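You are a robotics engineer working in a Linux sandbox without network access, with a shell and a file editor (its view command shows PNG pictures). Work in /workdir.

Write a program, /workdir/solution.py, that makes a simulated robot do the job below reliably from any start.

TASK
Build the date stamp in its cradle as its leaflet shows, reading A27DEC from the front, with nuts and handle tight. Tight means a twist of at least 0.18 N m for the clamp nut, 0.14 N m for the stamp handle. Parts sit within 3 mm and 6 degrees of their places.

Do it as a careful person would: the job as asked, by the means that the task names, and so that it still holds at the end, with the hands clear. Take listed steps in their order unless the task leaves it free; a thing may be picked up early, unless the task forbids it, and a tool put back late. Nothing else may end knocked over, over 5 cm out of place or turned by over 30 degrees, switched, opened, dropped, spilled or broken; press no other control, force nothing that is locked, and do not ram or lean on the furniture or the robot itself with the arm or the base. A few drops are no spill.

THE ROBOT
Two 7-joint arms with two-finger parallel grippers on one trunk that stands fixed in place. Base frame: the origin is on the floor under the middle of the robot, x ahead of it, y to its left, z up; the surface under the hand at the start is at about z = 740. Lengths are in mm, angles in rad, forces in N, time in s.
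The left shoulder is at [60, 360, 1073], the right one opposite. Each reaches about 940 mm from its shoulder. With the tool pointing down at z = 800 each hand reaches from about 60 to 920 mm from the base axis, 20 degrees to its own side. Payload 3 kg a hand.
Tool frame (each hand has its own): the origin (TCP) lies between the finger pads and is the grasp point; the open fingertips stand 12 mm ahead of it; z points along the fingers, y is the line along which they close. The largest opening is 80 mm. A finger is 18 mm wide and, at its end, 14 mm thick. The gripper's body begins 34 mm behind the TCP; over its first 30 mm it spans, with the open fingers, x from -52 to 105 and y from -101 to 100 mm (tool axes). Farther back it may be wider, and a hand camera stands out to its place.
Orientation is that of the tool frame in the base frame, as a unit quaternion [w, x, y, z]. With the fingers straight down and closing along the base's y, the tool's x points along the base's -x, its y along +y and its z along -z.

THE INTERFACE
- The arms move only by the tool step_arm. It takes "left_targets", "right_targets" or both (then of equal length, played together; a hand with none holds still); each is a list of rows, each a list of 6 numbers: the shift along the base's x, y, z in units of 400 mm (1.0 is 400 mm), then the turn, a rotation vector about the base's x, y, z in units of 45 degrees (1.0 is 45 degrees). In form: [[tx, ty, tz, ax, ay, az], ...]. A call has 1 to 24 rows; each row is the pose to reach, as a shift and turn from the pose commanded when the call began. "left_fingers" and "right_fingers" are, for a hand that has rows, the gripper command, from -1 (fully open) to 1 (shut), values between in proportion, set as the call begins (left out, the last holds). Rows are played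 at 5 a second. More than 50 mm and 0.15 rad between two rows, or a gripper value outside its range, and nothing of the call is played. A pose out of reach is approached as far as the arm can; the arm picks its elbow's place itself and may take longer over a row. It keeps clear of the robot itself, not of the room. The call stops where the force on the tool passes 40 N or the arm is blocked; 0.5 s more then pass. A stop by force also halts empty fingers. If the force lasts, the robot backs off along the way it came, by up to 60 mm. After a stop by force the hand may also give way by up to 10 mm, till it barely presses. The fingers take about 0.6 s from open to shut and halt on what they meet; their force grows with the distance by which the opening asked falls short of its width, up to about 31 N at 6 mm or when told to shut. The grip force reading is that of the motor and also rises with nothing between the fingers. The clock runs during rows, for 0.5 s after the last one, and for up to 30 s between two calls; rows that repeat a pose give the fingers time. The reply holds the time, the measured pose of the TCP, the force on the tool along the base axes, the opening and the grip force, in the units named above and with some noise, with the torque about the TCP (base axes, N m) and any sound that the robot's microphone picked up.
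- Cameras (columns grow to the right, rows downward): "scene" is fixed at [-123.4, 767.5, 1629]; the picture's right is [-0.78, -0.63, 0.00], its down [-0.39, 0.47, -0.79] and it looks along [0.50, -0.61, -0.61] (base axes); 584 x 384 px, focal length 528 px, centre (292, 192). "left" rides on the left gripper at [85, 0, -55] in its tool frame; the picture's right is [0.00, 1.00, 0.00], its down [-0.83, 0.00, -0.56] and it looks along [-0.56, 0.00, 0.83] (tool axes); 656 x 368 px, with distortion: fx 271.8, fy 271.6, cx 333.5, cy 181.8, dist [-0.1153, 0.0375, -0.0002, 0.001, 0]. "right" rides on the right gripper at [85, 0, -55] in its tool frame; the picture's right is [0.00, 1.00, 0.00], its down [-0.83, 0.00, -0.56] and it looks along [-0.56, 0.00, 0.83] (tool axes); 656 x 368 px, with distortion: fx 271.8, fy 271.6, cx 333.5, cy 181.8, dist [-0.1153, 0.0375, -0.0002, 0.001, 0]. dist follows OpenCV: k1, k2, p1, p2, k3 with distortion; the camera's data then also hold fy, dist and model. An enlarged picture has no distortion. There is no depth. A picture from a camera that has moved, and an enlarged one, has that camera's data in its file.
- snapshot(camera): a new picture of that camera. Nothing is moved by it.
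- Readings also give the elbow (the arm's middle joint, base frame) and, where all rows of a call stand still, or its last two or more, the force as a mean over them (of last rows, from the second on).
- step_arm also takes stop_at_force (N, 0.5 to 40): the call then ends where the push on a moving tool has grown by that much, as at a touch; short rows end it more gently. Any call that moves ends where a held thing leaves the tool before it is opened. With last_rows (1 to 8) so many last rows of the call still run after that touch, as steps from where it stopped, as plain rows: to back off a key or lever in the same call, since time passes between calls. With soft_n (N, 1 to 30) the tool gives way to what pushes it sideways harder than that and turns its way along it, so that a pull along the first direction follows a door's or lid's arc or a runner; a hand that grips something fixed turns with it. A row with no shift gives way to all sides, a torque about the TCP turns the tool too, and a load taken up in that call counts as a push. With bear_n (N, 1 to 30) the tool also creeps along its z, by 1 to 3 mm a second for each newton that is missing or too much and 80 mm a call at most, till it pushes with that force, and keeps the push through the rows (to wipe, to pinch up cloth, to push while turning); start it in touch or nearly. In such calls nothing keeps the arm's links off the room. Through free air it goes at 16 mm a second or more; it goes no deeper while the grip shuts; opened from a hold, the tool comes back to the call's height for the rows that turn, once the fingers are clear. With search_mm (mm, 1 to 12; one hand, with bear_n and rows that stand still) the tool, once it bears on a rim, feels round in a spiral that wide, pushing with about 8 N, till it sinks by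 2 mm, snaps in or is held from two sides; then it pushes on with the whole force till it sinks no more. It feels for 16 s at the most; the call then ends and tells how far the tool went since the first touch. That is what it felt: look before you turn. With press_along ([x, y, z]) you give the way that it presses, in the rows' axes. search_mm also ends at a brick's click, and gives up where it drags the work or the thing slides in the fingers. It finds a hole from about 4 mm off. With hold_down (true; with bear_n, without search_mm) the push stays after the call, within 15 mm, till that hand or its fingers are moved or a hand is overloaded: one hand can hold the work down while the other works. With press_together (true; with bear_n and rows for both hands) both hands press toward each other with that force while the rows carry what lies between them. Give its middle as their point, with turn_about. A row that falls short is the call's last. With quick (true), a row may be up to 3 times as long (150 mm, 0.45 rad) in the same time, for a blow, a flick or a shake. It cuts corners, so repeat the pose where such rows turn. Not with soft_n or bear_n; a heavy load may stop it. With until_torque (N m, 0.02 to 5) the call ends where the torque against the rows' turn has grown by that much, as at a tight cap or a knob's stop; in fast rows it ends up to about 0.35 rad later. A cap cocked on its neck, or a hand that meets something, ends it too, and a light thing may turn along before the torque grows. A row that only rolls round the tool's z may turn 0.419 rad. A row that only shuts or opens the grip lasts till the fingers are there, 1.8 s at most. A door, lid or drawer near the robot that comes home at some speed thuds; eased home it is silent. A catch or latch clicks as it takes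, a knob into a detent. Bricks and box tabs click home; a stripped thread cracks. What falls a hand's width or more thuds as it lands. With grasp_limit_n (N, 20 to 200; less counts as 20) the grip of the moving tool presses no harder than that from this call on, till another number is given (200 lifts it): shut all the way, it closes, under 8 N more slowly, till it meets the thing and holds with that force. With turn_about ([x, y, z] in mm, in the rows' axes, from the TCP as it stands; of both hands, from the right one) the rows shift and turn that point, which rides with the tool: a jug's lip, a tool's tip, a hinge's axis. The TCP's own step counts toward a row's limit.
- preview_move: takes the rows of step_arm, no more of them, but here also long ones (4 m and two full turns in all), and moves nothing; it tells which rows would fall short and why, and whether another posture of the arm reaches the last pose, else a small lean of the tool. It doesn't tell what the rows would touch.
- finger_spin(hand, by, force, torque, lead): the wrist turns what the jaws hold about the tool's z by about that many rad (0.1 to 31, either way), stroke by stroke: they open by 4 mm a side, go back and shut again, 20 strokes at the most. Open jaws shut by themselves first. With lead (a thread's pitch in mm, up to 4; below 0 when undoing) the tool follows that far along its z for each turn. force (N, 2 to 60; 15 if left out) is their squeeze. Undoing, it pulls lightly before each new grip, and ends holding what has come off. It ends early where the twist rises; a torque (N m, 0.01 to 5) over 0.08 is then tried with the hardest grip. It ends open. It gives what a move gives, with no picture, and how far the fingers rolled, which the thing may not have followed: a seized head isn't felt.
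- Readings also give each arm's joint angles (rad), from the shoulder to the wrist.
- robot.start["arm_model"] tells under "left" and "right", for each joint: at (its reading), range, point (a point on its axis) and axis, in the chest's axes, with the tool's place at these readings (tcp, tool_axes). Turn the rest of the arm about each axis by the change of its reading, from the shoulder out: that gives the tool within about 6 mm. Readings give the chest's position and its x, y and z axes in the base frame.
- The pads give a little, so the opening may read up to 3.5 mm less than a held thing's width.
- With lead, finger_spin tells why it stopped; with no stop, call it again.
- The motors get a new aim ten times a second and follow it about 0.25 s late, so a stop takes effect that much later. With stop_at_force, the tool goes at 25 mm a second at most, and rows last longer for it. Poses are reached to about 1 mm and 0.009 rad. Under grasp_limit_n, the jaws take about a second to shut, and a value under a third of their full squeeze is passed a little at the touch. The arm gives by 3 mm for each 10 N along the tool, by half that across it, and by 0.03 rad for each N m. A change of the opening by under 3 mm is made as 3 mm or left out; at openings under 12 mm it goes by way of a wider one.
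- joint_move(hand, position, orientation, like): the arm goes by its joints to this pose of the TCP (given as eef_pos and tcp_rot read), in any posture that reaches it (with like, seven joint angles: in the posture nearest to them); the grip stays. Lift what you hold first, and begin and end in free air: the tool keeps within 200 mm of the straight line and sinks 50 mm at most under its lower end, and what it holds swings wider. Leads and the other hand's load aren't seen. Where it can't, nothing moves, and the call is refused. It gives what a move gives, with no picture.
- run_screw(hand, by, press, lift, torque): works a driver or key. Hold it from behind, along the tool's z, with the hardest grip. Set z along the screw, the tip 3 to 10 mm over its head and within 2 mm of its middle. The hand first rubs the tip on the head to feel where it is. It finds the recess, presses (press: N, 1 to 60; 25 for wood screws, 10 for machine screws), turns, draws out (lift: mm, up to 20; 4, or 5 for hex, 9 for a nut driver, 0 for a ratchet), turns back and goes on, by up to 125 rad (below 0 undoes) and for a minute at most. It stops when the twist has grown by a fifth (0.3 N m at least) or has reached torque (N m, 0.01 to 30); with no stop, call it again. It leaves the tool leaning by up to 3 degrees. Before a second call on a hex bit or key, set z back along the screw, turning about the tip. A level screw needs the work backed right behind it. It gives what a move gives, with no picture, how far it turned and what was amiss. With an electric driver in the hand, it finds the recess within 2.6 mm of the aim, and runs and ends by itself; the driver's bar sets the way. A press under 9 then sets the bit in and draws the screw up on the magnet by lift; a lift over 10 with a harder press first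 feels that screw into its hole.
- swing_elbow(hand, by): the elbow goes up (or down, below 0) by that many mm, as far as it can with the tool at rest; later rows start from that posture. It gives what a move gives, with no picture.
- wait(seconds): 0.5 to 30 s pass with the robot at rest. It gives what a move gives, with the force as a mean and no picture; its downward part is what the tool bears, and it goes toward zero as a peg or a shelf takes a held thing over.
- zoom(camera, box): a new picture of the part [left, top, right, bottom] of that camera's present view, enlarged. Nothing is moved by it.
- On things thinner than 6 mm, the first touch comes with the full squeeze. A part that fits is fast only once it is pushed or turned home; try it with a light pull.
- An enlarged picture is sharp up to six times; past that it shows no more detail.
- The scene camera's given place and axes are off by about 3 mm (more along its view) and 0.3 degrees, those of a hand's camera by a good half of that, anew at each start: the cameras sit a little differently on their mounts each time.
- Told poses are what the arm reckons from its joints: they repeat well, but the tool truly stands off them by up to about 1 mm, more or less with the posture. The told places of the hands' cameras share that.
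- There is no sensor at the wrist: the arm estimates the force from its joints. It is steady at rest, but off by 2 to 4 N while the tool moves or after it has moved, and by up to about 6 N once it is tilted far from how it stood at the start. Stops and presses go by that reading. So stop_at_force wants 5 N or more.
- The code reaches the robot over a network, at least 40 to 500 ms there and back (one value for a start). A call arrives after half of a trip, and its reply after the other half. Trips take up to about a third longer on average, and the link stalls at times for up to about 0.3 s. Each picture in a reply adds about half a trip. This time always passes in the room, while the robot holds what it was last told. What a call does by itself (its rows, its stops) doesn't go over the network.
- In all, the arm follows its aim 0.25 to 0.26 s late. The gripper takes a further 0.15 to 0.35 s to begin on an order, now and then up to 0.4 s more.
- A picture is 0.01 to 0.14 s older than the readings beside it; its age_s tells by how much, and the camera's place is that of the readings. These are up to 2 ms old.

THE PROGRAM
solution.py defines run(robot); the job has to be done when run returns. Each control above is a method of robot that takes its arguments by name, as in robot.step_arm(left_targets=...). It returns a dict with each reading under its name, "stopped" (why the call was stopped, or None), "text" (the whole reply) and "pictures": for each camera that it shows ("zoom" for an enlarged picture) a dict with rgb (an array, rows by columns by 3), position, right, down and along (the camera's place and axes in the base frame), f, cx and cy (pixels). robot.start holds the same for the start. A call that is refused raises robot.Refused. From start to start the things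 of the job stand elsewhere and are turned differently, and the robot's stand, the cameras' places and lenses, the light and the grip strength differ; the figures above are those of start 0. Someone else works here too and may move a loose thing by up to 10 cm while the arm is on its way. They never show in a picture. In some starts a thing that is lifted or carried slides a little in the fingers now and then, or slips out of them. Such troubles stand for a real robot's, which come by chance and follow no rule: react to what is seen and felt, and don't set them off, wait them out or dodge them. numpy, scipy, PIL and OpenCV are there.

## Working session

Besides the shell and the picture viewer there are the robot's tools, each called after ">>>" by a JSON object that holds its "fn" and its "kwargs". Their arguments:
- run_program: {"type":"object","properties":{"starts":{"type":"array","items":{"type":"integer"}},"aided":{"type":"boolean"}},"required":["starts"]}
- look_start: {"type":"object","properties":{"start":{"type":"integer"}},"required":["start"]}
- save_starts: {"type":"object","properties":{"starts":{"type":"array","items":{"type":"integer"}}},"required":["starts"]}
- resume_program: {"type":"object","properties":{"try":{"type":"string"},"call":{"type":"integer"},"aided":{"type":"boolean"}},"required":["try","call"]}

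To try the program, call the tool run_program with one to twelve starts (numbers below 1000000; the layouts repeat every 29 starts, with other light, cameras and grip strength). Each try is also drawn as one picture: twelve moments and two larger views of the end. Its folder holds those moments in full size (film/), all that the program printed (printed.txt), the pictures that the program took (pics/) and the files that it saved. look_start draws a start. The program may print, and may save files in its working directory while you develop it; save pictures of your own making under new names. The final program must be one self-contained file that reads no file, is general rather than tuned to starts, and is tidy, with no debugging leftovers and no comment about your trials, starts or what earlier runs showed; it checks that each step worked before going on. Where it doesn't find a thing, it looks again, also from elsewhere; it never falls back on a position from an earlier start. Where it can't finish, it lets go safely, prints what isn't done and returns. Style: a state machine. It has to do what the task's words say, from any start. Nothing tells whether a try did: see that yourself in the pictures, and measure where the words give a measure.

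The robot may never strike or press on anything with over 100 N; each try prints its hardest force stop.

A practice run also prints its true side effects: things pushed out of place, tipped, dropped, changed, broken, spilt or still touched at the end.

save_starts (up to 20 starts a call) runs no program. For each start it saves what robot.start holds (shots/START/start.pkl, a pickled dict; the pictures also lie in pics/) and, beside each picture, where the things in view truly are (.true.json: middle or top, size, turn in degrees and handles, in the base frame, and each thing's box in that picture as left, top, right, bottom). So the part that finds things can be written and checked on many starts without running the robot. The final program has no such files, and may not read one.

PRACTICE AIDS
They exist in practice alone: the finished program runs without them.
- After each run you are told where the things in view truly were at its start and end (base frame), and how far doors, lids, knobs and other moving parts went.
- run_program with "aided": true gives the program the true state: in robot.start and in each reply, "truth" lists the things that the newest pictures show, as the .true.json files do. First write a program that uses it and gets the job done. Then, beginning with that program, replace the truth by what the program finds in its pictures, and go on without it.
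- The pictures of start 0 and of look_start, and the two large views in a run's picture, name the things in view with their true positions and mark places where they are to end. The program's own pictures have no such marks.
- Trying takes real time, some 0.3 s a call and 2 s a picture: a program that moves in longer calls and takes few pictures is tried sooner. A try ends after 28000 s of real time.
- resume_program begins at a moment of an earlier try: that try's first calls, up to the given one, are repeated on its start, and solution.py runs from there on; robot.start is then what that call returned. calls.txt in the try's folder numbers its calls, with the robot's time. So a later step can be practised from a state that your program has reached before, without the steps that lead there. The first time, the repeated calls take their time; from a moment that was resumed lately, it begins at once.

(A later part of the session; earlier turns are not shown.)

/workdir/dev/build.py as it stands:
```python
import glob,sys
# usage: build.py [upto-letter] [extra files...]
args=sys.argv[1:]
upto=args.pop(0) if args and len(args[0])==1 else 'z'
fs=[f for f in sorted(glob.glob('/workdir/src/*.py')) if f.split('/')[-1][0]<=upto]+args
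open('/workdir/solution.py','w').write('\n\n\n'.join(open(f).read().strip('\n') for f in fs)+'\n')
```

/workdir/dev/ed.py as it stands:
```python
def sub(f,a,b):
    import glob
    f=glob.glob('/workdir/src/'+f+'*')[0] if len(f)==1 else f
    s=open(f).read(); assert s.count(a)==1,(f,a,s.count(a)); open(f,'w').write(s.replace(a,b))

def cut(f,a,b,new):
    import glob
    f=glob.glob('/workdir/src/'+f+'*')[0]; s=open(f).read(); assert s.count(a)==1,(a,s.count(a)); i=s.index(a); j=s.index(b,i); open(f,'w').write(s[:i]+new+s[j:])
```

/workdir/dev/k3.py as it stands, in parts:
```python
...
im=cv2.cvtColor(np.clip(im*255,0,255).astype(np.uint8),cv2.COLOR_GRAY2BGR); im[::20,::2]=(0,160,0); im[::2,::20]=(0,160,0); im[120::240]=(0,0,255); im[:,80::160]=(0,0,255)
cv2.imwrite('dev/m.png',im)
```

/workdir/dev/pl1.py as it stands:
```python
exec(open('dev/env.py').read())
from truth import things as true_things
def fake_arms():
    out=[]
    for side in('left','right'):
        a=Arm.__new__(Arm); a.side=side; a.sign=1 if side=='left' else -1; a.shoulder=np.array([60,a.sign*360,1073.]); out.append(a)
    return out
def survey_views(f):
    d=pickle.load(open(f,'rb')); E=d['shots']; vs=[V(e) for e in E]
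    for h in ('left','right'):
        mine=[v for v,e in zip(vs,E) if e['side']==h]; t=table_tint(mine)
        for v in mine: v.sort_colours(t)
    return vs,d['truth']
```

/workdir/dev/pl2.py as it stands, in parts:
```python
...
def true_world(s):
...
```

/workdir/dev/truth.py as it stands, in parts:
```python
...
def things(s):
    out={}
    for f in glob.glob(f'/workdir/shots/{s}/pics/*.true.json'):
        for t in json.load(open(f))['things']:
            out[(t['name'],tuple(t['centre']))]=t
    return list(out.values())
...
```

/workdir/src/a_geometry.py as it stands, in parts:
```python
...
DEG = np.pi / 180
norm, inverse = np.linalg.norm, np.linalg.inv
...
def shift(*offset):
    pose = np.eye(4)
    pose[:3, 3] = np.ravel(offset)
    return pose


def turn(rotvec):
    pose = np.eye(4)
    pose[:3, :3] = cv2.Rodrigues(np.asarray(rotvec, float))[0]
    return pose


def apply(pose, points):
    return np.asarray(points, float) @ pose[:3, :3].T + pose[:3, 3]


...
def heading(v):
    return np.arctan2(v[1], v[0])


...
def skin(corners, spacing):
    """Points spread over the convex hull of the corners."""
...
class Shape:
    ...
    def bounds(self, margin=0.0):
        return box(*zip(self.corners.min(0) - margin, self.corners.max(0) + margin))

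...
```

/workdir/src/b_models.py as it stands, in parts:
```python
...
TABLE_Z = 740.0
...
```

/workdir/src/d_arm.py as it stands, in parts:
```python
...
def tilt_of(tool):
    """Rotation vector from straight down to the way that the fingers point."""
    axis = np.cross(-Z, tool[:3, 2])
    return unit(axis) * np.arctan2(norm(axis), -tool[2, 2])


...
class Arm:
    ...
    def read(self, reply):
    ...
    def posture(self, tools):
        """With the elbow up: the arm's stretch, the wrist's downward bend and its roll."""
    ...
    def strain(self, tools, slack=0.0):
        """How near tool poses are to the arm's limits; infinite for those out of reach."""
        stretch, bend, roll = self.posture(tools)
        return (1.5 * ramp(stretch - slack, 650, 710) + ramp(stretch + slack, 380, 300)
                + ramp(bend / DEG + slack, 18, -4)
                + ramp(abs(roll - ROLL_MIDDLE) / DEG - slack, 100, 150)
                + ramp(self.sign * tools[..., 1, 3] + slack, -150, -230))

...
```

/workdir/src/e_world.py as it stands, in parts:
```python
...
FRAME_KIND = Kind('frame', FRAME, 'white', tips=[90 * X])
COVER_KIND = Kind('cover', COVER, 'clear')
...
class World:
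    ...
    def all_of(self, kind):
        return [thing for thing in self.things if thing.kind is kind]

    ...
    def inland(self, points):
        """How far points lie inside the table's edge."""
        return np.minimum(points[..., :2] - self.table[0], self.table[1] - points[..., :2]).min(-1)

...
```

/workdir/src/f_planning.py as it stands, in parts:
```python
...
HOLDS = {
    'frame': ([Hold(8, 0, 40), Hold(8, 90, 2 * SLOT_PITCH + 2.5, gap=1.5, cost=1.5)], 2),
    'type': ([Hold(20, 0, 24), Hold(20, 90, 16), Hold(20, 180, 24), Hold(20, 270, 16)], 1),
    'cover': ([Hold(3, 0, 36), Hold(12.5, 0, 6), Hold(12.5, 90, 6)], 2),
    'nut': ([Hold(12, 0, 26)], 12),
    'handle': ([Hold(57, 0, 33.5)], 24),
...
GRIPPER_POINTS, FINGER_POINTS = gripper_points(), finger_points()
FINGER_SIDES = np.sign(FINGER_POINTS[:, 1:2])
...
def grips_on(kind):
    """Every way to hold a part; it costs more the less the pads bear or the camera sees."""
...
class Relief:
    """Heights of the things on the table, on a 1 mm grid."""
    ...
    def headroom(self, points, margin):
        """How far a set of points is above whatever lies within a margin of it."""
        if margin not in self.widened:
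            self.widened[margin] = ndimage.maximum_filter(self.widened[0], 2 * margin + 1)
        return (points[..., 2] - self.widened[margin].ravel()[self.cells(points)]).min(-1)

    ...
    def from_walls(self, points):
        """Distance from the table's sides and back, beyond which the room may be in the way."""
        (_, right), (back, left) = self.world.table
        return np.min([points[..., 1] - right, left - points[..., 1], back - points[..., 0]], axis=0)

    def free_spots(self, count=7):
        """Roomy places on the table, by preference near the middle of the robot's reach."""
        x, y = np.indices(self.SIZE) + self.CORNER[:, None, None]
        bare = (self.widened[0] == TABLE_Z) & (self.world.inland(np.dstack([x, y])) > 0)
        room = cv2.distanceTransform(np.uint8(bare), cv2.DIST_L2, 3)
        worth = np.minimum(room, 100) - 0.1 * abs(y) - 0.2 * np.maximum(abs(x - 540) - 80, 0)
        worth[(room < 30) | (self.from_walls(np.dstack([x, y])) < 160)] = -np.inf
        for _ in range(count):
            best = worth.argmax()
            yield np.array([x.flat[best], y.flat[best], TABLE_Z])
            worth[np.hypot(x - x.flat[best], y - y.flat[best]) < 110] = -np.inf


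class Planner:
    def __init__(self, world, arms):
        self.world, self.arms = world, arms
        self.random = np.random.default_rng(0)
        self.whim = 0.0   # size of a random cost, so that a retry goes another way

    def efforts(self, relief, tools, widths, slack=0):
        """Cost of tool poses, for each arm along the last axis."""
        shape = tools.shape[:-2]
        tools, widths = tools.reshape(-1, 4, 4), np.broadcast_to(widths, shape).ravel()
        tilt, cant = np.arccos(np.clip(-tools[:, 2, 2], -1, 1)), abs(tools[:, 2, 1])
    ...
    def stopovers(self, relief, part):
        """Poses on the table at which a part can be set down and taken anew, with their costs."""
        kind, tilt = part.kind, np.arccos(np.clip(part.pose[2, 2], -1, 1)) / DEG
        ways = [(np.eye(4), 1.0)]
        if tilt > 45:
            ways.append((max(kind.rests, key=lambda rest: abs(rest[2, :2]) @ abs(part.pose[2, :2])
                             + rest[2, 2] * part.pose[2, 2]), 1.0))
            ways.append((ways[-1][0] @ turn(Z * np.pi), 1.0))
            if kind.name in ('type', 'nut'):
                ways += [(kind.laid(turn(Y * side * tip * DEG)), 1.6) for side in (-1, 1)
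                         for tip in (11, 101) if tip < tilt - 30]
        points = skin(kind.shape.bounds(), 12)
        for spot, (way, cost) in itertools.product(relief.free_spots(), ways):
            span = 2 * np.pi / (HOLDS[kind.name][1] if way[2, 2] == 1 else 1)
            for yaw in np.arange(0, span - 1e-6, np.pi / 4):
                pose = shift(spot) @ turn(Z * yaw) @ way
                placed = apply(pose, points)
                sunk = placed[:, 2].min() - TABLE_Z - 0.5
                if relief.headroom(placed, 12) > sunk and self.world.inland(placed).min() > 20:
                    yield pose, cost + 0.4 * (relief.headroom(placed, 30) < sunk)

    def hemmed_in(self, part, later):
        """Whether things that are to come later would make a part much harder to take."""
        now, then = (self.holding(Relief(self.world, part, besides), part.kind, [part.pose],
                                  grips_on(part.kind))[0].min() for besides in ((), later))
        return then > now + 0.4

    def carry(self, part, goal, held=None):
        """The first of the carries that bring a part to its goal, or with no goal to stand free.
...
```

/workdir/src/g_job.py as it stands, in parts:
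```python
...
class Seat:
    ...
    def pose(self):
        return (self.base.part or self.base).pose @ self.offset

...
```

```bash
cd /workdir && cat > /tmp/t.py <<'EOF'
import sys; sys.argv=sys.argv[:1]
__name__='x'
exec(open('dev/pl2.py').read())
np.set_printoptions(precision=2,suppress=True,linewidth=200)
w=true_world(8); P=Planner(w,fake_arms()); f=w.all_of(FRAME_KIND)[0]; R=Relief(w,f)
print(f.pose[:3,3],heading(f.pose[:3,0])/DEG, w.table, w.things[1].pose[:3,3])
for t in w.things:
    if norm(t.centre-f.centre)<200: print(t.kind.name,t.centre,heading(t.pose[:3,0])/DEG)
for g in grips_on(FRAME_KIND):
  if g.pose[2,2]<0 and 17<g.pose[2,3]<19.5:
    for a in (0,np.pi):
        T=f.pose@turn(Z*a)@g.pose
        body=apply(T,GRIPPER_POINTS); fing=apply(T,FINGER_POINTS+FINGER_SIDES*Y*g.width/2)
        print(g.width,(tilt_of(T)/DEG).round(),T[:3,0].round(1),'strain',[arm.strain(T).round(2) for arm in P.arms],np.array(P.arms[1].posture(T))*[1,57.3,57.3],'body',R.headroom(body,6).round(),R.headroom(body,0).round(),'fing',R.headroom(fing,1).round())
EOF
python3 /tmp/t.py; ls shots/8/pics
```

```text
[ 862. -148.  740.] 87.0 [[ 493 -540]
 [1151  592]] [911.  46. 740.]
frame [ 862. -148.  762.] 87.0
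nut [ 799. -110.  749.] -112.0
nut [ 795. -235.  749.] -64.0
handle [ 780.   -317.    755.43] 157.0
40 [20. -1.  0.] [-0.  -0.9 -0.3] strain [np.float64(inf), np.float64(inf)] [733.46  57.37 -84.91] body -43.0 -31.0 fing 3.0
40 [-20.   1.   0.] [ 0.   0.9 -0.3] strain [np.float64(inf), np.float64(inf)] [775.88  67.98 117.38] body -58.0 -47.0 fing 3.0
40 [20. -1.  0.] [-0.  -0.9 -0.3] strain [np.float64(inf), np.float64(inf)] [732.98  57.5  -84.9 ] body -41.0 -29.0 fing 5.0
40 [-20.   1.   0.] [ 0.   0.9 -0.3] strain [np.float64(inf), np.float64(inf)] [775.88  68.06 117.37] body -56.0 -45.0 fing 5.0
40 [ 0. -0.  0.] [-0.1 -1.  -0. ] strain [np.float64(inf), np.float64(inf)] [749.37  69.62 -72.2 ] body -46.0 -36.0 fing 6.0
40 [-0.  0.  0.] [ 0.1  1.  -0. ] strain [np.float64(inf), np.float64(inf)] [749.37  69.62 107.81] body -46.0 -36.0 fing 6.0
40 [-10.   1.   0.] [-0.1 -1.   0.2] strain [np.float64(inf), np.float64(inf)] [761.45  70.99 -66.97] body -50.0 -40.0 fing 4.0
40 [10. -1.  0.] [0.1 1.  0.2] strain [np.float64(inf), np.float64(inf)] [739.97  64.5  101.77] body -42.0 -32.0 fing 4.0
40 [-20.   1.   0.] [-0.  -0.9  0.3] strain [np.float64(inf), np.float64(inf)] [775.88  67.98 -62.64] body -58.0 -47.0 fing 3.0
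40 [20. -1.  0.] [0.  0.9 0.3] strain [np.float64(inf), np.float64(inf)] [733.46  57.37  95.11] body -42.0 -31.0 fing 3.0
40 [-20.   1.   0.] [-0.  -0.9  0.3] strain [np.float64(inf), np.float64(inf)] [775.88  68.06 -62.64] body -56.0 -45.0 fing 5.0
40 [20. -1.  0.] [0.  0.9 0.3] strain [np.float64(inf), np.float64(inf)] [732.98  57.5   95.11] body -40.0 -29.0 fing 5.0
40 [-40.   2.   0.] [-0.  -0.8  0.6] strain [np.float64(inf), np.float64(inf)] [810.39  54.89 -56.62] body -70.0 -60.0 fing 2.0
40 [40. -2.  0.] [0.  0.8 0.6] strain [np.float64(inf), np.float64(inf)] [728.87  40.97  81.21] body -29.0 1.0 fing 2.0
40 [-40.   2.   0.] [-0.  -0.8  0.6] strain [np.float64(inf), np.float64(inf)] [810.72  54.92 -56.63] body -69.0 -58.0 fing 4.0
40 [40. -2.  0.] [0.  0.8 0.6] strain [np.float64(inf), np.float64(inf)] [728.34  41.07  81.22] body -19.0 3.0 fing 4.0
41.5 [ 1. 10. -0.] [ 1.  -0.1 -0.2] strain [np.float64(inf), np.float64(inf)] [ 784.71   79.97 -163.66] body -76.0 -66.0 fing 4.0
41.5 [ -1. -10.   0.] [-1.   0.1 -0.2] strain [np.float64(inf), np.float64(inf)] [718.06  55.14  20.32] body 24.0 25.0 fing 4.0
41.5 [ 0.  0. -0.] [ 1.  -0.1 -0. ] strain [np.float64(inf), np.float64(inf)] [ 749.37   69.62 -162.21] body -37.0 -27.0 fing 6.0
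41.5 [-0. -0.  0.] [-1.   0.1 -0. ] strain [np.float64(inf), np.float64(inf)] [749.37  69.62  17.81] body 36.0 37.0 fing 6.0
41.5 [ -1. -10.   0.] [ 1.  -0.1  0.2] strain [np.float64(inf), np.float64(inf)] [ 718.06   55.14 -159.7 ] body 3.0 14.0 fing 4.0
41.5 [ 1. 10. -0.] [-1.   0.1  0.2] strain [np.float64(inf), np.float64(inf)] [784.71  79.97  16.35] body 15.0 26.0 fing 4.0
000_left.json
000_left.png
000_left.true.json
000_right.json
000_right.png
000_right.true.json
000_scene.json
000_scene.png
000_scene.true.json
```

```bash
cd /workdir && sed -i 's/Hold(8, 90, 2 \* SLOT_PITCH/Hold(12, 90, 2 * SLOT_PITCH/' src/f_planning.py && python3 dev/build.py dev/dbg.py; cat dev/pl1.py | head -20; cat > /tmp/t.py <<'EOF'
import sys; sys.argv=sys.argv[:1]
__name__='x'
exec(open('dev/pl2.py').read())
np.set_printoptions(precision=2,suppress=True,linewidth=200)
w=true_world(8); P=Planner(w,fake_arms()); f=w.all_of(FRAME_KIND)[0]
c=P.carry(f,w.things[0].pose@shift(0,0,20)); print(c and (c.grip,c.arm.posture(c.start@c.grip.pose),c.final))
w=true_world(25); P=Planner(w,fake_arms()); f=w.all_of(COVER_KIND)[0]; R=Relief(w,f)
sp=list(R.free_spots(12)); print(np.array(sp)[:,:2].T, w.table)
print([(p[:2,3],c) for p,c in P.stopovers(R,f)])
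H=Relief(w).widened[0]; im=np.uint8(np.clip((H-740)*4+(H>740)*60,0,255)); im=cv2.cvtColor(im,cv2.COLOR_GRAY2BGR)
for i,s in enumerate(sp): cv2.putText(im,str(i),(int(s[1]+800),int(s[0])),0,.6,(0,0,255),2)
cv2.rectangle(im,(int(w.table[0][1]+800),int(w.table[0][0])),(int(w.table[1][1]+800),int(w.table[1][0])),(0,255,0))
cv2.imwrite('dev/m.png',cv2.resize(im[450:1000,220:1420][::-1,::-1],None,fx=.7,fy=.7))
EOF
python3 /tmp/t.py
```

```text
exec(open('dev/env.py').read())
from truth import things as true_things
def fake_arms():
    out=[]
    for side in('left','right'):
        a=Arm.__new__(Arm); a.side=side; a.sign=1 if side=='left' else -1; a.shoulder=np.array([60,a.sign*360,1073.]); out.append(a)
    return out
def survey_views(f):
    d=pickle.load(open(f,'rb')); E=d['shots']; vs=[V(e) for e in E]
    for h in ('left','right'):
        mine=[v for v,e in zip(vs,E) if e['side']==h]; t=table_tint(mine)
        for v in mine: v.sort_colours(t)
    return vs,d['truth']
(Grip(pose=array([[-0.  , -1.  ,  0.  , -0.  ],
       [-0.94,  0.  ,  0.34, -2.05],
       [-0.34,  0.  , -0.94, 17.64],
       [ 0.  ,  0.  ,  0.  ,  1.  ]]), width=41.5, opening=44.5, cost=np.float64(1.7547770700636942)), (array(693.74), np.float64(0.5655685066449784), np.float64(0.4705268104178968)), np.True_)
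[[ 618.  579.  637.  542.  797.  703.  548.  785.  540.  542.  621.  613.]
 [  90. -278.  -59.    9.  236. -161.  186. -376. -174.  296. -380.  432.]] [[ 493 -540]
 [1151  592]]
[(array([797., 236.]), np.float64(1.4)), (array([797., 236.]), np.float64(1.4))]
```

View /workdir/dev/m.png

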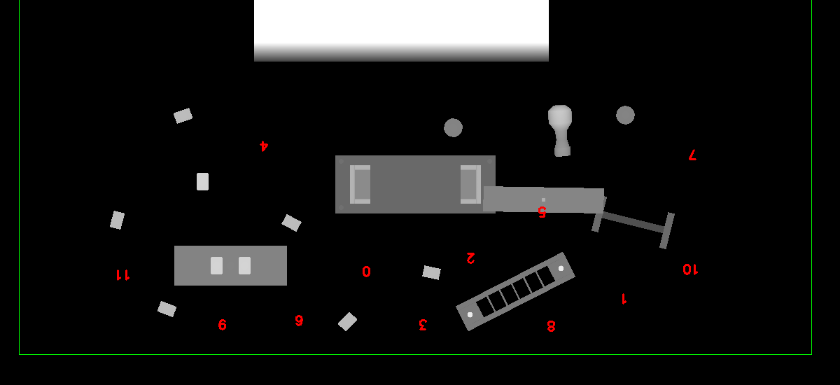

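```bash
cd /workdir && cat > /tmp/e.py <<'EOF'
exec(open('dev/ed.py').read())
cut('f', '    def free_spots(self', '\n\nclass Planner', '''    def free_spots(self):
        """Places on the table; first the roomy ones near the middle of the robot's reach."""
        x, y = np.indices(self.SIZE) + self.CORNER[:, None, None]
        spots = np.dstack([x, y, self.widened[0]])
        bare = (self.widened[0] == TABLE_Z) & (self.world.inland(spots) > 0)
        room = cv2.distanceTransform(np.uint8(bare), cv2.DIST_L2, 3)
        worth = np.minimum(room, 100) - 0.1 * abs(y) - 0.2 * np.maximum(abs(x - 540) - 80, 0)
        usable = (room > 30) & (self.from_walls(spots) > 160) & (x % 12 == 0) & (y % 12 == 0)
        return spots[usable][np.argsort(-worth[usable])]
''')
cut('f', '        points = skin(kind.shape.bounds(), 12)\n', '\n    def hemmed_in', '''        ways = [(turn(Z * yaw * DEG) @ way, cost) for way, cost in ways
                for yaw in range(0, 360 // (HOLDS[kind.name][1] if way[2, 2] == 1 else 1), 45)]
        points, taken = skin(kind.shape.bounds(), 12), set()
        for spot in relief.free_spots():
            if len(taken) < 7 and all(norm(spot - other) > 110 for other in taken):
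                for way, cost in ways:
                    placed = spot + apply(way, points)
                    sunk = placed[:, 2].min() - TABLE_Z - 0.5
                    if relief.headroom(placed, 12) > sunk and self.world.inland(placed).min() > 20:
                        taken.add(tuple(spot))
                        yield shift(spot) @ way, cost + 0.4 * (relief.headroom(placed, 30) < sunk)
''')
EOF
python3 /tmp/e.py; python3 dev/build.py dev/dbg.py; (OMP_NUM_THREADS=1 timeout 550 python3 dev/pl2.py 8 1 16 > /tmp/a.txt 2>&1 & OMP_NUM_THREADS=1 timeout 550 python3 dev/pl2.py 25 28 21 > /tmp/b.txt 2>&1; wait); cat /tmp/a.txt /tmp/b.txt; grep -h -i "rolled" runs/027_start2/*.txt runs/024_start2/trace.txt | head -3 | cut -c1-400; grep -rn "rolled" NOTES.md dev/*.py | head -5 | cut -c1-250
```

```text
8 [736.  26.] 14 46s F:R20/20 A:L 2:L 7:L20/20sL D:L E:L C:L c:L n:R20/20L n:R h:R34/50L
1 [736. -24.] 17 35s x:R xn:R10/10 F:R A:L 2:L 7:RsR D:LsR E:L20/20R C:LR c:R n:L n:R h:R
16 [736. -24.] 16 44s x:R7/0s F:R A:L 2:L20/20sL 7:LsR D:R E:L C:LsR c:R n:R n:R h:R34/50R
25 [736.  26.] 16 55s x:R xn:R20/20 F:L A:L 2:L 7:LsL D:L E:R C:L c:R n:L n:R h:R16/16R44/40L
28 [636. -24.] 14 46s F:R A:L 2:L10/10R 7:R D:R E:R C:R c:R n:R n:R h:R36/36R44/40L
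21 [736. -24.] 17 42s x:R11/0s xA:L30/30s xn:R20/20 F:R A:L 2:L 7:R D:R E:RsR C:LsR c:R n:R n:R h:R44/40R
      R fingers rolled: 19.199 | strokes: 7 open 39.6
      R fingers rolled: 17.139 | strokes: 7 open 41.4
      R fingers rolled: 20.246 | strokes: 7 open 39.6
```

>>> {"fn": "run_program", "kwargs": {"starts": [8,25,21,17,7,18,4,5]}}

```text
start 8: the program ran to its end; ended at 1708 s after 676 calls; force stops 0; side effects: none; picture: runs/028_start8/film.png
truly, at the start (base frame, mm): type frame middle [862.0, -148.0, 762.0], turned 87.0 degrees; letter a type middle [687.0, 337.0, 756.0], turned -67.0 degrees; figure two type middle [623.0, 130.0, 756.0], turned -121.0 degrees; figure seven type middle [857.0, 188.0, 756.0], turned 66.0 degrees; letter d type middle [557.0, 269.0, 756.0], turned 53.0 degrees; letter e type middle [633.0, 470.0, 756.0], turned -31.0 degrees; letter c type middle [800.0, 172.0, 756.0], turned 156.0 degrees; clear cover middle [615.0, -134.0, 748.0], turned -170.0 degrees; clamp nut middle [799.0, -110.0, 749.0], turned -112.0 degrees; clamp nut middle [795.0, -235.0, 749.0], turned -64.0 degrees; stamp handle middle [780.0, -317.0, 755.0], turned 157.0 degrees; figure four type middle [620.0, 270.0, 762.0], turned -90.0 degrees; figure three type middle [620.0, 310.0, 762.0], turned -90.0 degrees; figure holder middle [620.0, 290.0, 749.0], turned -90.0 degrees; letter b type middle [740.0, 330.0, 762.0], turned -90.0 degrees; letter holder middle [740.0, 290.0, 749.0], turned -90.0 degrees
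truly, at the end (base frame, mm): type frame middle [735.0, 25.0, 782.0], turned 90.0 degrees; letter a type middle [735.0, 73.0, 772.0], turned -90.0 degrees; figure two type middle [735.0, 54.0, 772.0], turned -90.0 degrees; figure seven type middle [735.0, 35.0, 772.0], turned -90.0 degrees; letter d type middle [735.0, 15.0, 772.0], turned -90.0 degrees; letter e type middle [735.0, -4.0, 772.0], turned -90.0 degrees; letter c type middle [735.0, -24.0, 772.0], turned -90.0 degrees; clear cover middle [734.0, 25.0, 796.0], turned 90.0 degrees; clamp nut middle [735.0, -48.0, 805.0], turned 170.0 degrees; clamp nut middle [735.0, 98.0, 805.0], turned -78.0 degrees; stamp handle middle [734.0, 25.0, 832.0], turned -137.0 degrees; figure three type middle [620.0, 310.0, 762.0], turned -90.0 degrees; figure four type middle [620.0, 270.0, 762.0], turned -90.0 degrees; figure holder middle [620.0, 290.0, 749.0], turned -90.0 degrees
fit the clear cover: it did not go home
The stamp is built.

start 25: the program ran to its end; ended at 1575 s after 628 calls; force stops 0; side effects: stamp handle is still touched; picture: runs/028_start25/film.png
truly, at the start (base frame, mm): type frame middle [583.0, -117.0, 762.0], turned -63.0 degrees; letter a type middle [681.0, 203.0, 756.0], turned 152.0 degrees; figure two type middle [685.0, 452.0, 756.0], turned -105.0 degrees; figure seven type middle [558.0, 381.0, 756.0], turned 159.0 degrees; letter d type middle [540.0, 123.0, 756.0], turned -134.0 degrees; letter e type middle [610.0, 3.0, 756.0], turned -12.0 degrees; letter c type middle [834.0, 358.0, 756.0], turned 19.0 degrees; clear cover middle [714.0, -157.0, 760.0], turned -91.0 degrees; clamp nut middle [817.0, -28.0, 749.0], turned -32.0 degrees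; clamp nut middle [835.0, -274.0, 749.0], turned -70.0 degrees; stamp handle middle [813.0, -182.0, 755.0], turned 4.0 degrees; figure three type middle [620.0, 310.0, 762.0], turned -90.0 degrees; figure four type middle [620.0, 270.0, 762.0], turned -90.0 degrees; figure holder middle [620.0, 290.0, 749.0], turned -90.0 degrees; cover rest middle [682.0, -285.0, 746.0], turned -104.0 degrees; letter b type middle [740.0, 330.0, 762.0], turned -90.0 degrees
truly, at the end (base frame, mm): type frame middle [735.0, 25.0, 782.0], turned -90.0 degrees; letter a type middle [735.0, 73.0, 772.0], turned -90.0 degrees; figure two type middle [735.0, 54.0, 772.0], turned -90.0 degrees; figure seven type middle [735.0, 34.0, 772.0], turned -90.0 degrees; letter d type middle [735.0, 15.0, 772.0], turned -90.0 degrees; letter e type middle [735.0, -5.0, 772.0], turned -90.0 degrees; letter c type middle [735.0, -24.0, 772.0], turned -90.0 degrees; clear cover middle [735.0, 24.0, 796.0], turned -90.0 degrees; clamp nut middle [735.0, 98.0, 805.0], turned 98.0 degrees; clamp nut middle [735.0, -48.0, 805.0], turned 53.0 degrees; stamp handle middle [677.0, -194.0, 928.0], turned 94.0 degrees; cover rest middle [682.0, -285.0, 746.0], turned -104.0 degrees; date stamp leaflet middle [1017.0, -59.0, 873.0], turned -89.0 degrees; figure three type middle [620.0, 310.0, 762.0], turned -90.0 degrees; figure four type middle [620.0, 270.0, 762.0], turned -90.0 degrees; figure holder middle [620.0, 290.0, 749.0], turned -90.0 degrees
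fit the stamp handle: it found no way there; nothing moved
fit the stamp handle: it found no way there; nothing moved
fit the stamp handle: it found no way there; nothing moved
fit the stamp handle: it found no way there; nothing moved
fit the stamp handle: it found no way there; nothing moved
fit the stamp handle: it found no way there; nothing moved
fit the stamp handle: it found no way there; nothing moved
fit the stamp handle: it found no way there; nothing moved
fit the stamp handle: it found no way there; nothing moved
fit the stamp handle: it found no way there; nothing moved
fit the stamp handle: it found no way there; nothing moved
fit the stamp handle: it found no way there; nothing moved
fit the stamp handle: it found no way there; nothing moved
fit the stamp handle: it found no way there; nothing moved
fit the stamp handle: it found no way there; nothing moved
fit the stamp handle: it found no way there; nothing moved
fit the stamp handle: it found no way there; nothing moved
fit the stamp handle: stopped in row 6 (right hand): the arm was blocked (forearm on something outside); the commanded pose is now the measured one
Not done: fit the stamp handle, run down the stamp handle, tighten the stamp handle.

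start 21: the program ran to its end; ended at 503 s after 303 calls; force stops 0; side effects: stamp type a on the floor; picture: runs/028_start21/film.png
truly, at the start (base frame, mm): type frame middle [590.0, -261.0, 762.0], turned 95.0 degrees; letter a type middle [816.0, 11.0, 756.0], turned 93.0 degrees; figure two type middle [549.0, 290.0, 756.0], turned 54.0 degrees; figure seven type middle [537.0, 141.0, 756.0], turned 15.0 degrees; letter d type middle [546.0, -5.0, 756.0], turned 26.0 degrees; letter e type middle [606.0, -20.0, 756.0], turned 68.0 degrees; letter c type middle [807.0, 265.0, 756.0], turned -172.0 degrees; clear cover middle [679.0, -138.0, 759.0], turned 104.0 degrees; clamp nut middle [812.0, -127.0, 749.0], turned -91.0 degrees; clamp nut middle [813.0, -343.0, 749.0], turned 46.0 degrees; stamp handle middle [715.0, -437.0, 755.0], turned 70.0 degrees; cover rest middle [668.0, -235.0, 746.0], turned -98.0 degrees; figure three type middle [620.0, 260.0, 762.0], turned -90.0 degrees; figure four type middle [620.0, 220.0, 762.0], turned -90.0 degrees; figure holder middle [620.0, 240.0, 749.0], turned -90.0 degrees; letter b type middle [740.0, 280.0, 762.0], turned -90.0 degrees
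truly, at the end (base frame, mm): type frame middle [735.0, -25.0, 782.0], turned 90.0 degrees; letter a type middle [819.0, 508.0, 12.0], turned -127.0 degrees; figure two type middle [549.0, 290.0, 756.0], turned 54.0 degrees; figure seven type middle [537.0, 141.0, 756.0], turned 15.0 degrees; letter d type middle [546.0, -5.0, 756.0], turned 26.0 degrees; letter e type middle [605.0, -22.0, 756.0], turned 54.0 degrees; letter c type middle [807.0, 265.0, 756.0], turned -172.0 degrees; clear cover middle [652.0, -127.0, 756.0], turned 113.0 degrees; clamp nut middle [625.0, -420.0, 749.0], turned -44.0 degrees; clamp nut middle [813.0, -343.0, 749.0], turned 46.0 degrees; stamp handle middle [715.0, -437.0, 755.0], turned 70.0 degrees; figure three type middle [620.0, 260.0, 762.0], turned -90.0 degrees; figure four type middle [620.0, 220.0, 762.0], turned -90.0 degrees; figure holder middle [620.0, 240.0, 749.0], turned -90.0 degrees
fit the type frame: stopped (left hand): the held thing left the tool; the commanded pose is now the measured one
fit the type frame: the cover is not as it was last seen
fit the type frame: stopped (left hand): the held thing left the tool; the commanded pose is now the measured one
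Not done: fit the type A, fit the type 2, fit the type 7, fit the type D, fit the type E, fit the type C, fit the clear cover, fit the right clamp nut, run down the right clamp nut, fit the left clamp nut, run down the left clamp nut, tighten the left clamp nut, fit the stamp handle, run down the stamp handle, tighten the stamp handle.

start 17: the program ran to its end; ended at 1784 s after 716 calls; force stops 0; side effects: none; picture: runs/028_start17/film.png
truly, at the start (base frame, mm): type frame middle [424.0, -189.0, 762.0], turned 90.0 degrees; letter a type middle [530.0, 132.0, 756.0], turned 91.0 degrees; figure two type middle [668.0, 54.0, 756.0], turned -126.0 degrees; figure seven type middle [459.0, -17.0, 756.0], turned -66.0 degrees; letter d type middle [698.0, -150.0, 756.0], turned 88.0 degrees; letter e type middle [675.0, 236.0, 756.0], turned -106.0 degrees; letter c type middle [689.0, 377.0, 756.0], turned 119.0 degrees; clear cover middle [526.0, -51.0, 756.0], turned 97.0 degrees; clamp nut middle [753.0, -168.0, 749.0], turned -54.0 degrees; clamp nut middle [650.0, -220.0, 749.0], turned -68.0 degrees; stamp handle middle [732.0, -245.0, 755.0], turned 1.0 degrees; cover rest middle [550.0, -295.0, 746.0], turned -90.0 degrees; figure four type middle [470.0, 220.0, 762.0], turned -90.0 degrees; figure three type middle [470.0, 260.0, 762.0], turned -90.0 degrees; figure holder middle [470.0, 240.0, 749.0], turned -90.0 degrees; letter holder middle [590.0, 240.0, 749.0], turned -90.0 degrees
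truly, at the end (base frame, mm): type frame middle [585.0, -25.0, 782.0], turned 90.0 degrees; letter a type middle [585.0, 23.0, 772.0], turned -89.0 degrees; figure two type middle [585.0, 4.0, 772.0], turned -90.0 degrees; figure seven type middle [585.0, -16.0, 772.0], turned -90.0 degrees; letter d type middle [585.0, -35.0, 772.0], turned -90.0 degrees; letter e type middle [585.0, -55.0, 772.0], turned -90.0 degrees; letter c type middle [586.0, -74.0, 772.0], turned -90.0 degrees; clear cover middle [586.0, -26.0, 796.0], turned 90.0 degrees; clamp nut middle [585.0, 47.0, 805.0], turned 173.0 degrees; clamp nut middle [585.0, -99.0, 805.0], turned -61.0 degrees; stamp handle middle [586.0, -26.0, 832.0], turned -126.0 degrees; figure three type middle [470.0, 260.0, 762.0], turned -90.0 degrees; figure four type middle [470.0, 220.0, 762.0], turned -90.0 degrees; figure holder middle [470.0, 240.0, 749.0], turned -90.0 degrees; cover rest middle [550.0, -295.0, 746.0], turned -90.0 degrees; letter b type middle [590.0, 280.0, 762.0], turned -90.0 degrees
fit the type frame: the cover is not as it was last seen
fit the stamp handle: it found no way there; nothing moved
The stamp is built.

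start 7: the program ran to its end; ended at 1435 s after 596 calls; force stops 0; side effects: none; picture: runs/028_start7/film.png
truly, at the start (base frame, mm): type frame middle [586.0, -160.0, 762.0], turned -89.0 degrees; letter a type middle [591.0, 22.0, 756.0], turned -117.0 degrees; figure two type middle [560.0, 334.0, 756.0], turned -93.0 degrees; figure seven type middle [563.0, 64.0, 756.0], turned 83.0 degrees; letter d type middle [539.0, -67.0, 756.0], turned 1.0 degrees; letter e type middle [496.0, -7.0, 756.0], turned 42.0 degrees; letter c type middle [715.0, 361.0, 756.0], turned 115.0 degrees; clear cover middle [611.0, -374.0, 756.0], turned -97.0 degrees; clamp nut middle [695.0, -240.0, 749.0], turned -71.0 degrees; clamp nut middle [736.0, -337.0, 749.0], turned -150.0 degrees; stamp handle middle [859.0, -409.0, 776.0], turned -56.0 degrees; cover rest middle [647.0, -331.0, 746.0], turned -89.0 degrees; letter b type middle [690.0, 230.0, 762.0], turned -90.0 degrees; figure three type middle [570.0, 210.0, 762.0], turned -90.0 degrees; figure four type middle [570.0, 170.0, 762.0], turned -90.0 degrees; letter holder middle [690.0, 190.0, 749.0], turned -90.0 degrees
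truly, at the end (base frame, mm): type frame middle [685.0, -75.0, 782.0], turned -90.0 degrees; letter a type middle [685.0, -26.0, 772.0], turned -90.0 degrees; figure two type middle [685.0, -45.0, 772.0], turned -90.0 degrees; figure seven type middle [685.0, -65.0, 772.0], turned -90.0 degrees; letter d type middle [685.0, -84.0, 772.0], turned -90.0 degrees; letter e type middle [685.0, -104.0, 772.0], turned -90.0 degrees; letter c type middle [685.0, -123.0, 772.0], turned -90.0 degrees; clear cover middle [685.0, -74.0, 796.0], turned 91.0 degrees; clamp nut middle [685.0, -148.0, 805.0], turned -33.0 degrees; clamp nut middle [685.0, -2.0, 805.0], turned -99.0 degrees; stamp handle middle [685.0, -74.0, 832.0], turned 107.0 degrees; figure three type middle [570.0, 210.0, 762.0], turned -90.0 degrees; figure four type middle [570.0, 170.0, 762.0], turned -90.0 degrees; figure holder middle [570.0, 190.0, 749.0], turned -90.0 degrees; cover rest middle [647.0, -331.0, 746.0], turned -89.0 degrees
The stamp is built.

start 18: the program ran to its end; ended at 1523 s after 680 calls; force stops 0; side effects: none; picture: runs/028_start18/film.png
truly, at the start (base frame, mm): type frame middle [513.0, -241.0, 762.0], turned -9.0 degrees; letter a type middle [697.0, 192.0, 756.0], turned 76.0 degrees; figure two type middle [699.0, 141.0, 756.0], turned -159.0 degrees; figure seven type middle [444.0, 54.0, 748.0], turned -112.0 degrees; letter d type middle [596.0, 313.0, 756.0], turned -161.0 degrees; letter e type middle [411.0, 146.0, 756.0], turned 50.0 degrees; letter c type middle [455.0, 284.0, 756.0], turned 137.0 degrees; clear cover middle [500.0, -81.0, 748.0], turned -138.0 degrees; clamp nut middle [759.0, -189.0, 749.0], turned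 -51.0 degrees; clamp nut middle [721.0, -305.0, 749.0], turned -82.0 degrees; stamp handle middle [800.0, -383.0, 755.0], turned 136.0 degrees; cover rest middle [600.0, -345.0, 746.0], turned -90.0 degrees; letter b type middle [640.0, 230.0, 762.0], turned -90.0 degrees; figure three type middle [506.0, 129.0, 762.0], turned -89.0 degrees; letter holder middle [640.0, 190.0, 749.0], turned -90.0 degrees; figure four type middle [506.0, 89.0, 762.0], turned -89.0 degrees
truly, at the end (base frame, mm): type frame middle [635.0, -75.0, 782.0], turned 90.0 degrees; letter a type middle [635.0, -27.0, 772.0], turned -90.0 degrees; figure two type middle [635.0, -46.0, 772.0], turned -90.0 degrees; figure seven type middle [635.0, -66.0, 772.0], turned -90.0 degrees; letter d type middle [635.0, -85.0, 772.0], turned -90.0 degrees; letter e type middle [635.0, -105.0, 772.0], turned -90.0 degrees; letter c type middle [635.0, -124.0, 772.0], turned -90.0 degrees; clear cover middle [635.0, -76.0, 796.0], turned -90.0 degrees; clamp nut middle [635.0, -148.0, 805.0], turned -21.0 degrees; clamp nut middle [635.0, -2.0, 805.0], turned 19.0 degrees; stamp handle middle [635.0, -76.0, 832.0], turned 75.0 degrees; cover rest middle [600.0, -345.0, 746.0], turned -90.0 degrees; spray bottle middle [200.0, 660.0, 885.0], turned 90.0 degrees; figure three type middle [506.0, 129.0, 762.0], turned -89.0 degrees; letter b type middle [640.0, 230.0, 762.0], turned -90.0 degrees
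fit the type E: stopped (right hand): the held thing left the tool; the commanded pose is now the measured one
The stamp is built.

start 4: the program ran to its end; ended at 1687 s after 632 calls; force stops 0; side effects: none; picture: runs/028_start4/film.png
truly, at the start (base frame, mm): type frame middle [523.0, -383.0, 762.0], turned -79.0 degrees; letter a type middle [766.0, 80.0, 756.0], turned -101.0 degrees; figure two type middle [633.0, 84.0, 756.0], turned -161.0 degrees; figure seven type middle [775.0, -58.0, 756.0], turned -64.0 degrees; letter d type middle [587.0, -52.0, 756.0], turned -88.0 degrees; letter e type middle [505.0, 151.0, 756.0], turned -37.0 degrees; letter c type middle [505.0, 351.0, 756.0], turned -30.0 degrees; clear cover middle [632.0, -259.0, 760.0], turned -104.0 degrees; clamp nut middle [795.0, -157.0, 749.0], turned -77.0 degrees; clamp nut middle [811.0, -314.0, 749.0], turned -39.0 degrees; stamp handle middle [725.0, -483.0, 755.0], turned 33.0 degrees; figure four type middle [570.0, 170.0, 762.0], turned -90.0 degrees; figure three type middle [570.0, 210.0, 762.0], turned -90.0 degrees; figure holder middle [570.0, 190.0, 749.0], turned -90.0 degrees; cover rest middle [643.0, -328.0, 746.0], turned -95.0 degrees; letter b type middle [690.0, 230.0, 762.0], turned -90.0 degrees
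truly, at the end (base frame, mm): type frame middle [685.0, -75.0, 782.0], turned -90.0 degrees; letter a type middle [685.0, -26.0, 772.0], turned -90.0 degrees; figure two type middle [685.0, -46.0, 772.0], turned -90.0 degrees; figure seven type middle [685.0, -65.0, 772.0], turned -89.0 degrees; letter d type middle [685.0, -85.0, 772.0], turned -90.0 degrees; letter e type middle [685.0, -104.0, 772.0], turned -90.0 degrees; letter c type middle [685.0, -124.0, 772.0], turned -90.0 degrees; clear cover middle [685.0, -75.0, 796.0], turned 90.0 degrees; clamp nut middle [685.0, -148.0, 805.0], turned 57.0 degrees; clamp nut middle [685.0, -2.0, 805.0], turned 0.0 degrees; stamp handle middle [685.0, -75.0, 832.0], turned -107.0 degrees; spray bottle middle [250.0, 660.0, 885.0], turned 90.0 degrees; figure three type middle [570.0, 210.0, 762.0], turned -90.0 degrees; figure four type middle [570.0, 170.0, 762.0], turned -90.0 degrees; figure holder middle [570.0, 190.0, 749.0], turned -90.0 degrees; cover rest middle [643.0, -328.0, 746.0], turned -95.0 degrees
fit the type frame: the cover is not as it was last seen
fit the type frame: the cover is not as it was last seen
The stamp is built.

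start 5: the program ran to its end; ended at 1550 s after 669 calls; force stops 0; side effects: none; picture: runs/028_start5/film.png
truly, at the start (base frame, mm): type frame middle [633.0, -79.0, 762.0], turned 65.0 degrees; letter a type middle [845.0, 136.0, 756.0], turned 155.0 degrees; figure two type middle [636.0, 81.0, 756.0], turned -128.0 degrees; figure seven type middle [660.0, 153.0, 756.0], turned 32.0 degrees; letter d type middle [799.0, 202.0, 756.0], turned 51.0 degrees; letter e type middle [807.0, 263.0, 756.0], turned -94.0 degrees; letter c type middle [819.0, 324.0, 756.0], turned 163.0 degrees; clear cover middle [538.0, -247.0, 751.0], turned 173.0 degrees; clamp nut middle [787.0, -204.0, 749.0], turned -174.0 degrees; clamp nut middle [717.0, -215.0, 749.0], turned 20.0 degrees; stamp handle middle [724.0, -303.0, 776.0], turned -91.0 degrees; cover rest middle [605.0, -258.0, 746.0], turned -113.0 degrees; figure four type middle [620.0, 270.0, 762.0], turned -90.0 degrees; figure three type middle [620.0, 310.0, 762.0], turned -90.0 degrees; figure holder middle [620.0, 290.0, 749.0], turned -90.0 degrees; letter b type middle [740.0, 330.0, 762.0], turned -90.0 degrees
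truly, at the end (base frame, mm): type frame middle [735.0, 25.0, 782.0], turned 90.0 degrees; letter a type middle [734.0, 74.0, 772.0], turned -90.0 degrees; figure two type middle [735.0, 55.0, 772.0], turned -90.0 degrees; figure seven type middle [735.0, 35.0, 772.0], turned -90.0 degrees; letter d type middle [735.0, 15.0, 772.0], turned -90.0 degrees; letter e type middle [735.0, -4.0, 772.0], turned -90.0 degrees; letter c type middle [735.0, -23.0, 772.0], turned -90.0 degrees; clear cover middle [735.0, 25.0, 796.0], turned 90.0 degrees; clamp nut middle [735.0, -48.0, 805.0], turned -77.0 degrees; clamp nut middle [735.0, 98.0, 805.0], turned -110.0 degrees; stamp handle middle [735.0, 25.0, 832.0], turned -22.0 degrees; figure three type middle [620.0, 310.0, 762.0], turned -90.0 degrees; figure four type middle [620.0, 270.0, 762.0], turned -90.0 degrees; figure holder middle [620.0, 290.0, 749.0], turned -90.0 degrees; cover rest middle [605.0, -258.0, 746.0], turned -113.0 degrees
The stamp is built.
```

```bash
cd /workdir && grep -v '^  File\|^    [a-z]*.*(\|^Traceback\|\^\^' runs/028_start25/trace.txt | grep -n "" | sed -n '/INSPECT fit stamp handle/,$p' | cut -c1-190 | head -34; echo ...; tail -12 runs/028_start25/trace.txt | cut -c1-200; tail -8 runs/028_start25/calls.txt | cut -c1-420
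```

```text
364:1318 INSPECT fit stamp handle left 0.5
365:    v141 locate True handle None [ 849.8 -181.2  751.5 -174.8   83.7] 0.66
366:1335 PICK fit stamp handle right 0.5
367:    v142 handle [-0.97  0.29  0.13 -0.    0.   -0.02] 0.66
368:      ELBOW right [343.1, -218.0, 1153.9] [ 0.63  1.11 -0.66  1.57 -0.91 -0.36 -1.71] [ 791.2 -185.8  775.4]
369:    feel [ 0.2   0.36  0.1  -0.03  0.07  0.12]
370:      ELBOW right [343.0, -210.9, 1138.1] [ 0.65  1.17 -0.69  1.56 -0.85 -0.38 -1.71] [ 790.5 -186.4  758.8]
371:    feel [-0.5  -0.24 -0.5   0.04 -0.14 -0.35]
372:      ELBOW right [343.0, -210.9, 1138.1] [ 0.65  1.17 -0.69  1.56 -0.85 -0.39 -1.71] [ 790.5 -186.4  758.8]
373:    shut 32.7 26.1
374:      ELBOW right [338.1, -222.2, 1175.0] [ 0.62  1.04 -0.64  1.61 -0.95 -0.34 -1.71] [ 790.  -186.1  799.1]
375:    v143 held handle [ 1.11  0.02 -0.48  0.15 -0.94 -0.61] 0.69
376:1373 CARRY fit stamp handle right 0.5
377:                        ~~~~~~~~~~~~~~~~~~~~~^
378:Refused: it found no way there; nothing moved
379:
380:1387 RECOVER fit stamp handle right 1.5
381:1389 CARRY fit stamp handle right 1.5
382:                        ~~~~~~~~~~~~~~~~~~~~~^
383:Refused: it found no way there; nothing moved
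384:
385:1389 RECOVER fit stamp handle right 2.5
386:1400 CARRY fit stamp handle right 2.5
387:                        ~~~~~~~~~~~~~~~~~~~~~^
388:Refused: it found no way there; nothing moved
389:
390:1400 RECOVER fit stamp handle right 3.5
391:1408 CARRY fit stamp handle right 3.5
392:                        ~~~~~~~~~~~~~~~~~~~~~^
393:Refused: it found no way there; nothing moved
394:
395:1408 RECOVER fit stamp handle right 4.5
396:1419 CARRY fit stamp handle right 4.5
397:                        ~~~~~~~~~~~~~~~~~~~~~^
...
        ^^^^^^^^^^^^^^^^^^^
           ~~~~~~~~~~~~^^
Refused: it found no way there; nothing moved

1553 FINISH fit stamp handle right 17.5
      ELBOW right [245.9, -429.1, 1332.8] [-0.68  0.46  0.86  2.17 -1.04  0.3  -3.52] [ 667.3 -209.6  941.4]
      R the right forearm leant on something, up to 25 N | stopped in row 6 (right hand): the arm was blocked (forearm on something outside); the commanded pose is now the measured one open 32.7
  !! stopped in row 6 (right hand): the arm was blocked (forearm on something outside); the commanded pose is now the measured one open 32.7 [ 667.3 -209.6  941.4   81.4  152. ]
604 1481.6 s step_arm
605 1490.1 s step_arm
606 1504.4 s step_arm
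607 1518.0 s step_arm
608 1527.1 s step_arm
609 1542.1 s step_arm
610 1553.2 s step_arm
611 1575.2 s step_arm
```

```bash
cd /workdir && grep -v '^  File\|^Traceback\|\^\^\| new ' runs/028_start21/trace.txt | cut -c1-170 | sed -n '4,112p'
```

```text
13 SURVEY fit type frame right 0
    v14 cradle [-1.28  0.71  0.5   0.    0.   -0.07] 0.69
74 INSPECT fit type frame right 0.5
    v16 locate True type A [815.9  11.6 739.4  92.8   0. ] 0.83
    plan ('left', 16, 'lean', np.float64(30.0), '[ 0.    7.   32.12]', 'tilts', [30, 30], '[612.  72. 740. -90.   0.]', False) 2s
83 PICK fit type frame right 0.5
    v17 type [ 0.02 -1.02  0.45  0.    0.    0.06] 0.9
    feel [ 0.34  0.19 -0.04 -0.17  0.2   0.42]
    feel [ 0.34 -0.31  0.46  0.45  0.21 -0.12]
    shut 15.3 34.1
    v18 held type [-0.38  0.01 -0.17  0.02  0.05  0.03] 0.87
112 CARRY fit type frame left 0.5
    plan ('left', 16, 'lean', np.float64(30.0), '[ 0.01  6.59 32.17]', 'tilts', [30, 30], '[612.  72. 740.   0.   0.]', False) 2s
    v19 held type [-0.03  0.02  2.84  0.22  1.17  0.11] 0.92
128 CARRY fit type frame left 1.0
    plan ('left', 16, 'lean', np.float64(28.8), '[ 0.05  7.93 34.67]', 'tilts', [30, 29], '[612.  72. 740. 135.   0.]', False) 3s
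      R stopped (left hand): the held thing left the tool; the commanded pose is now the measured one open 0.0
  !! stopped (left hand): the held thing left the tool; the commanded pose is now the measured one open 0.0 [604.7  66.9 840.2  63.3 155.2]
142 RECOVER fit type frame left 2.0
146 SEARCH fit type frame left 2.5
149 INSPECT fit type frame left 3.0
    v22 locate True nut None [ 811.8 -126.4  740.3   10.4    0. ] 0.77
    plan ('right', 26, 'lean', np.float64(10.0), '[-1.04  0.   17.91]', 'tilts', [10, 10], '[ 792. -252.  740.   60.    0.]', False) 1s
165 PICK fit type frame right 3.0
    v23 nut [-0.01 -0.41  0.2   0.    0.    1.66] 0.8
    feel [ 0.14  0.1  -0.4  -0.22  0.21 -0.2 ]
    feel [ 0.14  0.1   0.6  -0.06 -0.22 -0.17]
    shut 26.1 33.8
    v24 held nut [ 0.51 -0.    0.71 -0.01 -0.08 -0.  ] 0.81
180 CARRY fit type frame right 3.0
    plan ('right', 26, 'lean', np.float64(9.9), '[-0.66  0.   18.7 ]', 'tilts', [10, 10], '[ 624. -420.  740.   90.    0.]', False) 1s
    v25 held nut [-0.02  0.01  0.04 -0.02 -0.16 -0.  ] 0.85
189 SET_DOWN fit type frame right 3.0
    feel [ 0.29  0.78  2.36  0.06  0.11 -0.06]
195 INSPECT fit type frame right 3.5
    v27 locate True cover None [ 681.2 -138.7  751.6  104.3   10.7] 0.57
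    plan ('right', 6, 'lean', np.float64(0.0), '[ 0.   0.  20.5]', 'tilts', [11, 0], '[624.  84. 740.  45.   0.]', False) 1s
203 PICK fit type frame right 3.5
    v28 cover [ 1.37  0.49  0.21 -0.04  0.29  0.13] 0.09
  !! the cover is not as it was last seen open 16.0 [ 678.  -138.1  826.3  -75.7  169.4]
211 RECOVER fit type frame right 4.5
213 INSPECT fit type frame right 5.0
    v30 locate True cover None [ 662.3 -152.2  750.3  113.2    2.6] 0.43
218 INSPECT fit type frame right 5.5
    v32 locate True type None [640.9  -0.5 747.4 -47.6  90. ] 0.69
    plan ('left', 24, 'lean', np.float64(90.0), '[-12.   0.  20.]', 'tilts', [0, 0], '[556. 204. 748. 180.  90.]', False) 9s
232 PICK fit type frame right 5.5
    v33 type [ 0.3  -0.31  1.07  0.   -0.   -0.16] 0.83
    feel [-0.22  0.36 -0.47  0.41  0.07  0.13]
    feel [-0.02 -0.04 -0.07 -0.05 -0.1   0.13]
    shut 23.0 35.0
    v34 held type [ 0.32  0.03 -0.27  0.02  0.35 -0.07] 0.8
268 CARRY fit type frame left 5.5
    plan ('left', 24, 'lean', np.float64(90.3), '[-11.74  -0.03  20.32]', 'tilts', [0, 0], '[556. 204. 748. 180.  90.]', False) 7s
      R stopped (left hand): the held thing left the tool; the commanded pose is now the measured one open 0.0
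  !! stopped (left hand): the held thing left the tool; the commanded pose is now the measured one open 0.0 [535.8 203.6 826.9   0.3 179.5]
284 RECOVER fit type frame left 6.5
      R heard: thud, thud, thud, thud open 34.0
287 SEARCH fit type frame left 7.0
311 INSPECT fit type frame left 7.5
    v39 locate True frame None [ 589.6 -260.3  740.3   95.4    0. ] 0.66
    plan ('right', 40, 'lean', np.float64(0.0), '[ 0.  0. 14.]', 'tilts', [0, 0], '[735.4 -25.2 760.5  89.9   0. ]', True) 1s
325 PICK fit type frame right 7.5
    v40 frame [ 0.25 -0.35 -0.18  0.    0.   -0.01] 0.72
    feel [-0.01  0.36 -0.13 -0.1   0.4   0.23]
    feel [ 0.29  0.06  0.07 -0.08 -0.08  0.23]
    shut 39.8 34.3
    v41 held frame [ 0.13  0.03 -0.04 -0.02 -0.48 -0.04] 0.66
340 CARRY fit type frame right 7.5
    plan ('right', 40, 'lean', np.float64(0.5), '[ 0.13 -0.03 13.96]', 'tilts', [0, 0], '[735.4 -25.2 760.5  89.9   0. ]', True) 0s
    v42 held frame [ 0.14 -0.03 -0.12 -0.02 -0.1   0.01] 0.63
347 INSERT fit type frame right 7.5
    feel [ 0.35 -0.07  0.06  0.01 -0.04  0.08]
    feel [-0.25  0.33  4.76  0.25  0.04  0.08]
356 VERIFY fit type frame right 7.5
    v43 frame [-0.17  0.51 -0.14  0.    0.    0.1 ] 0.72
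    v44 frame [-0.02  0.04 -0.13  0.06  0.   -0.02] 0.71
    seat type frame True [-0.02  0.04 -0.13]
356 SURVEY fit type A right 3.5
    v52 gone type E [606.5 -20.7 740.   66.7   0. ]
390 SURVEY fit type A right 7.0
421 SURVEY fit type A right 10.5
447 SURVEY fit type A right 14.0
473 SURVEY fit type A right 17.5
500 GIVE_UP fit type A right 18.0
500 FINISH fit type A right 18.0
```

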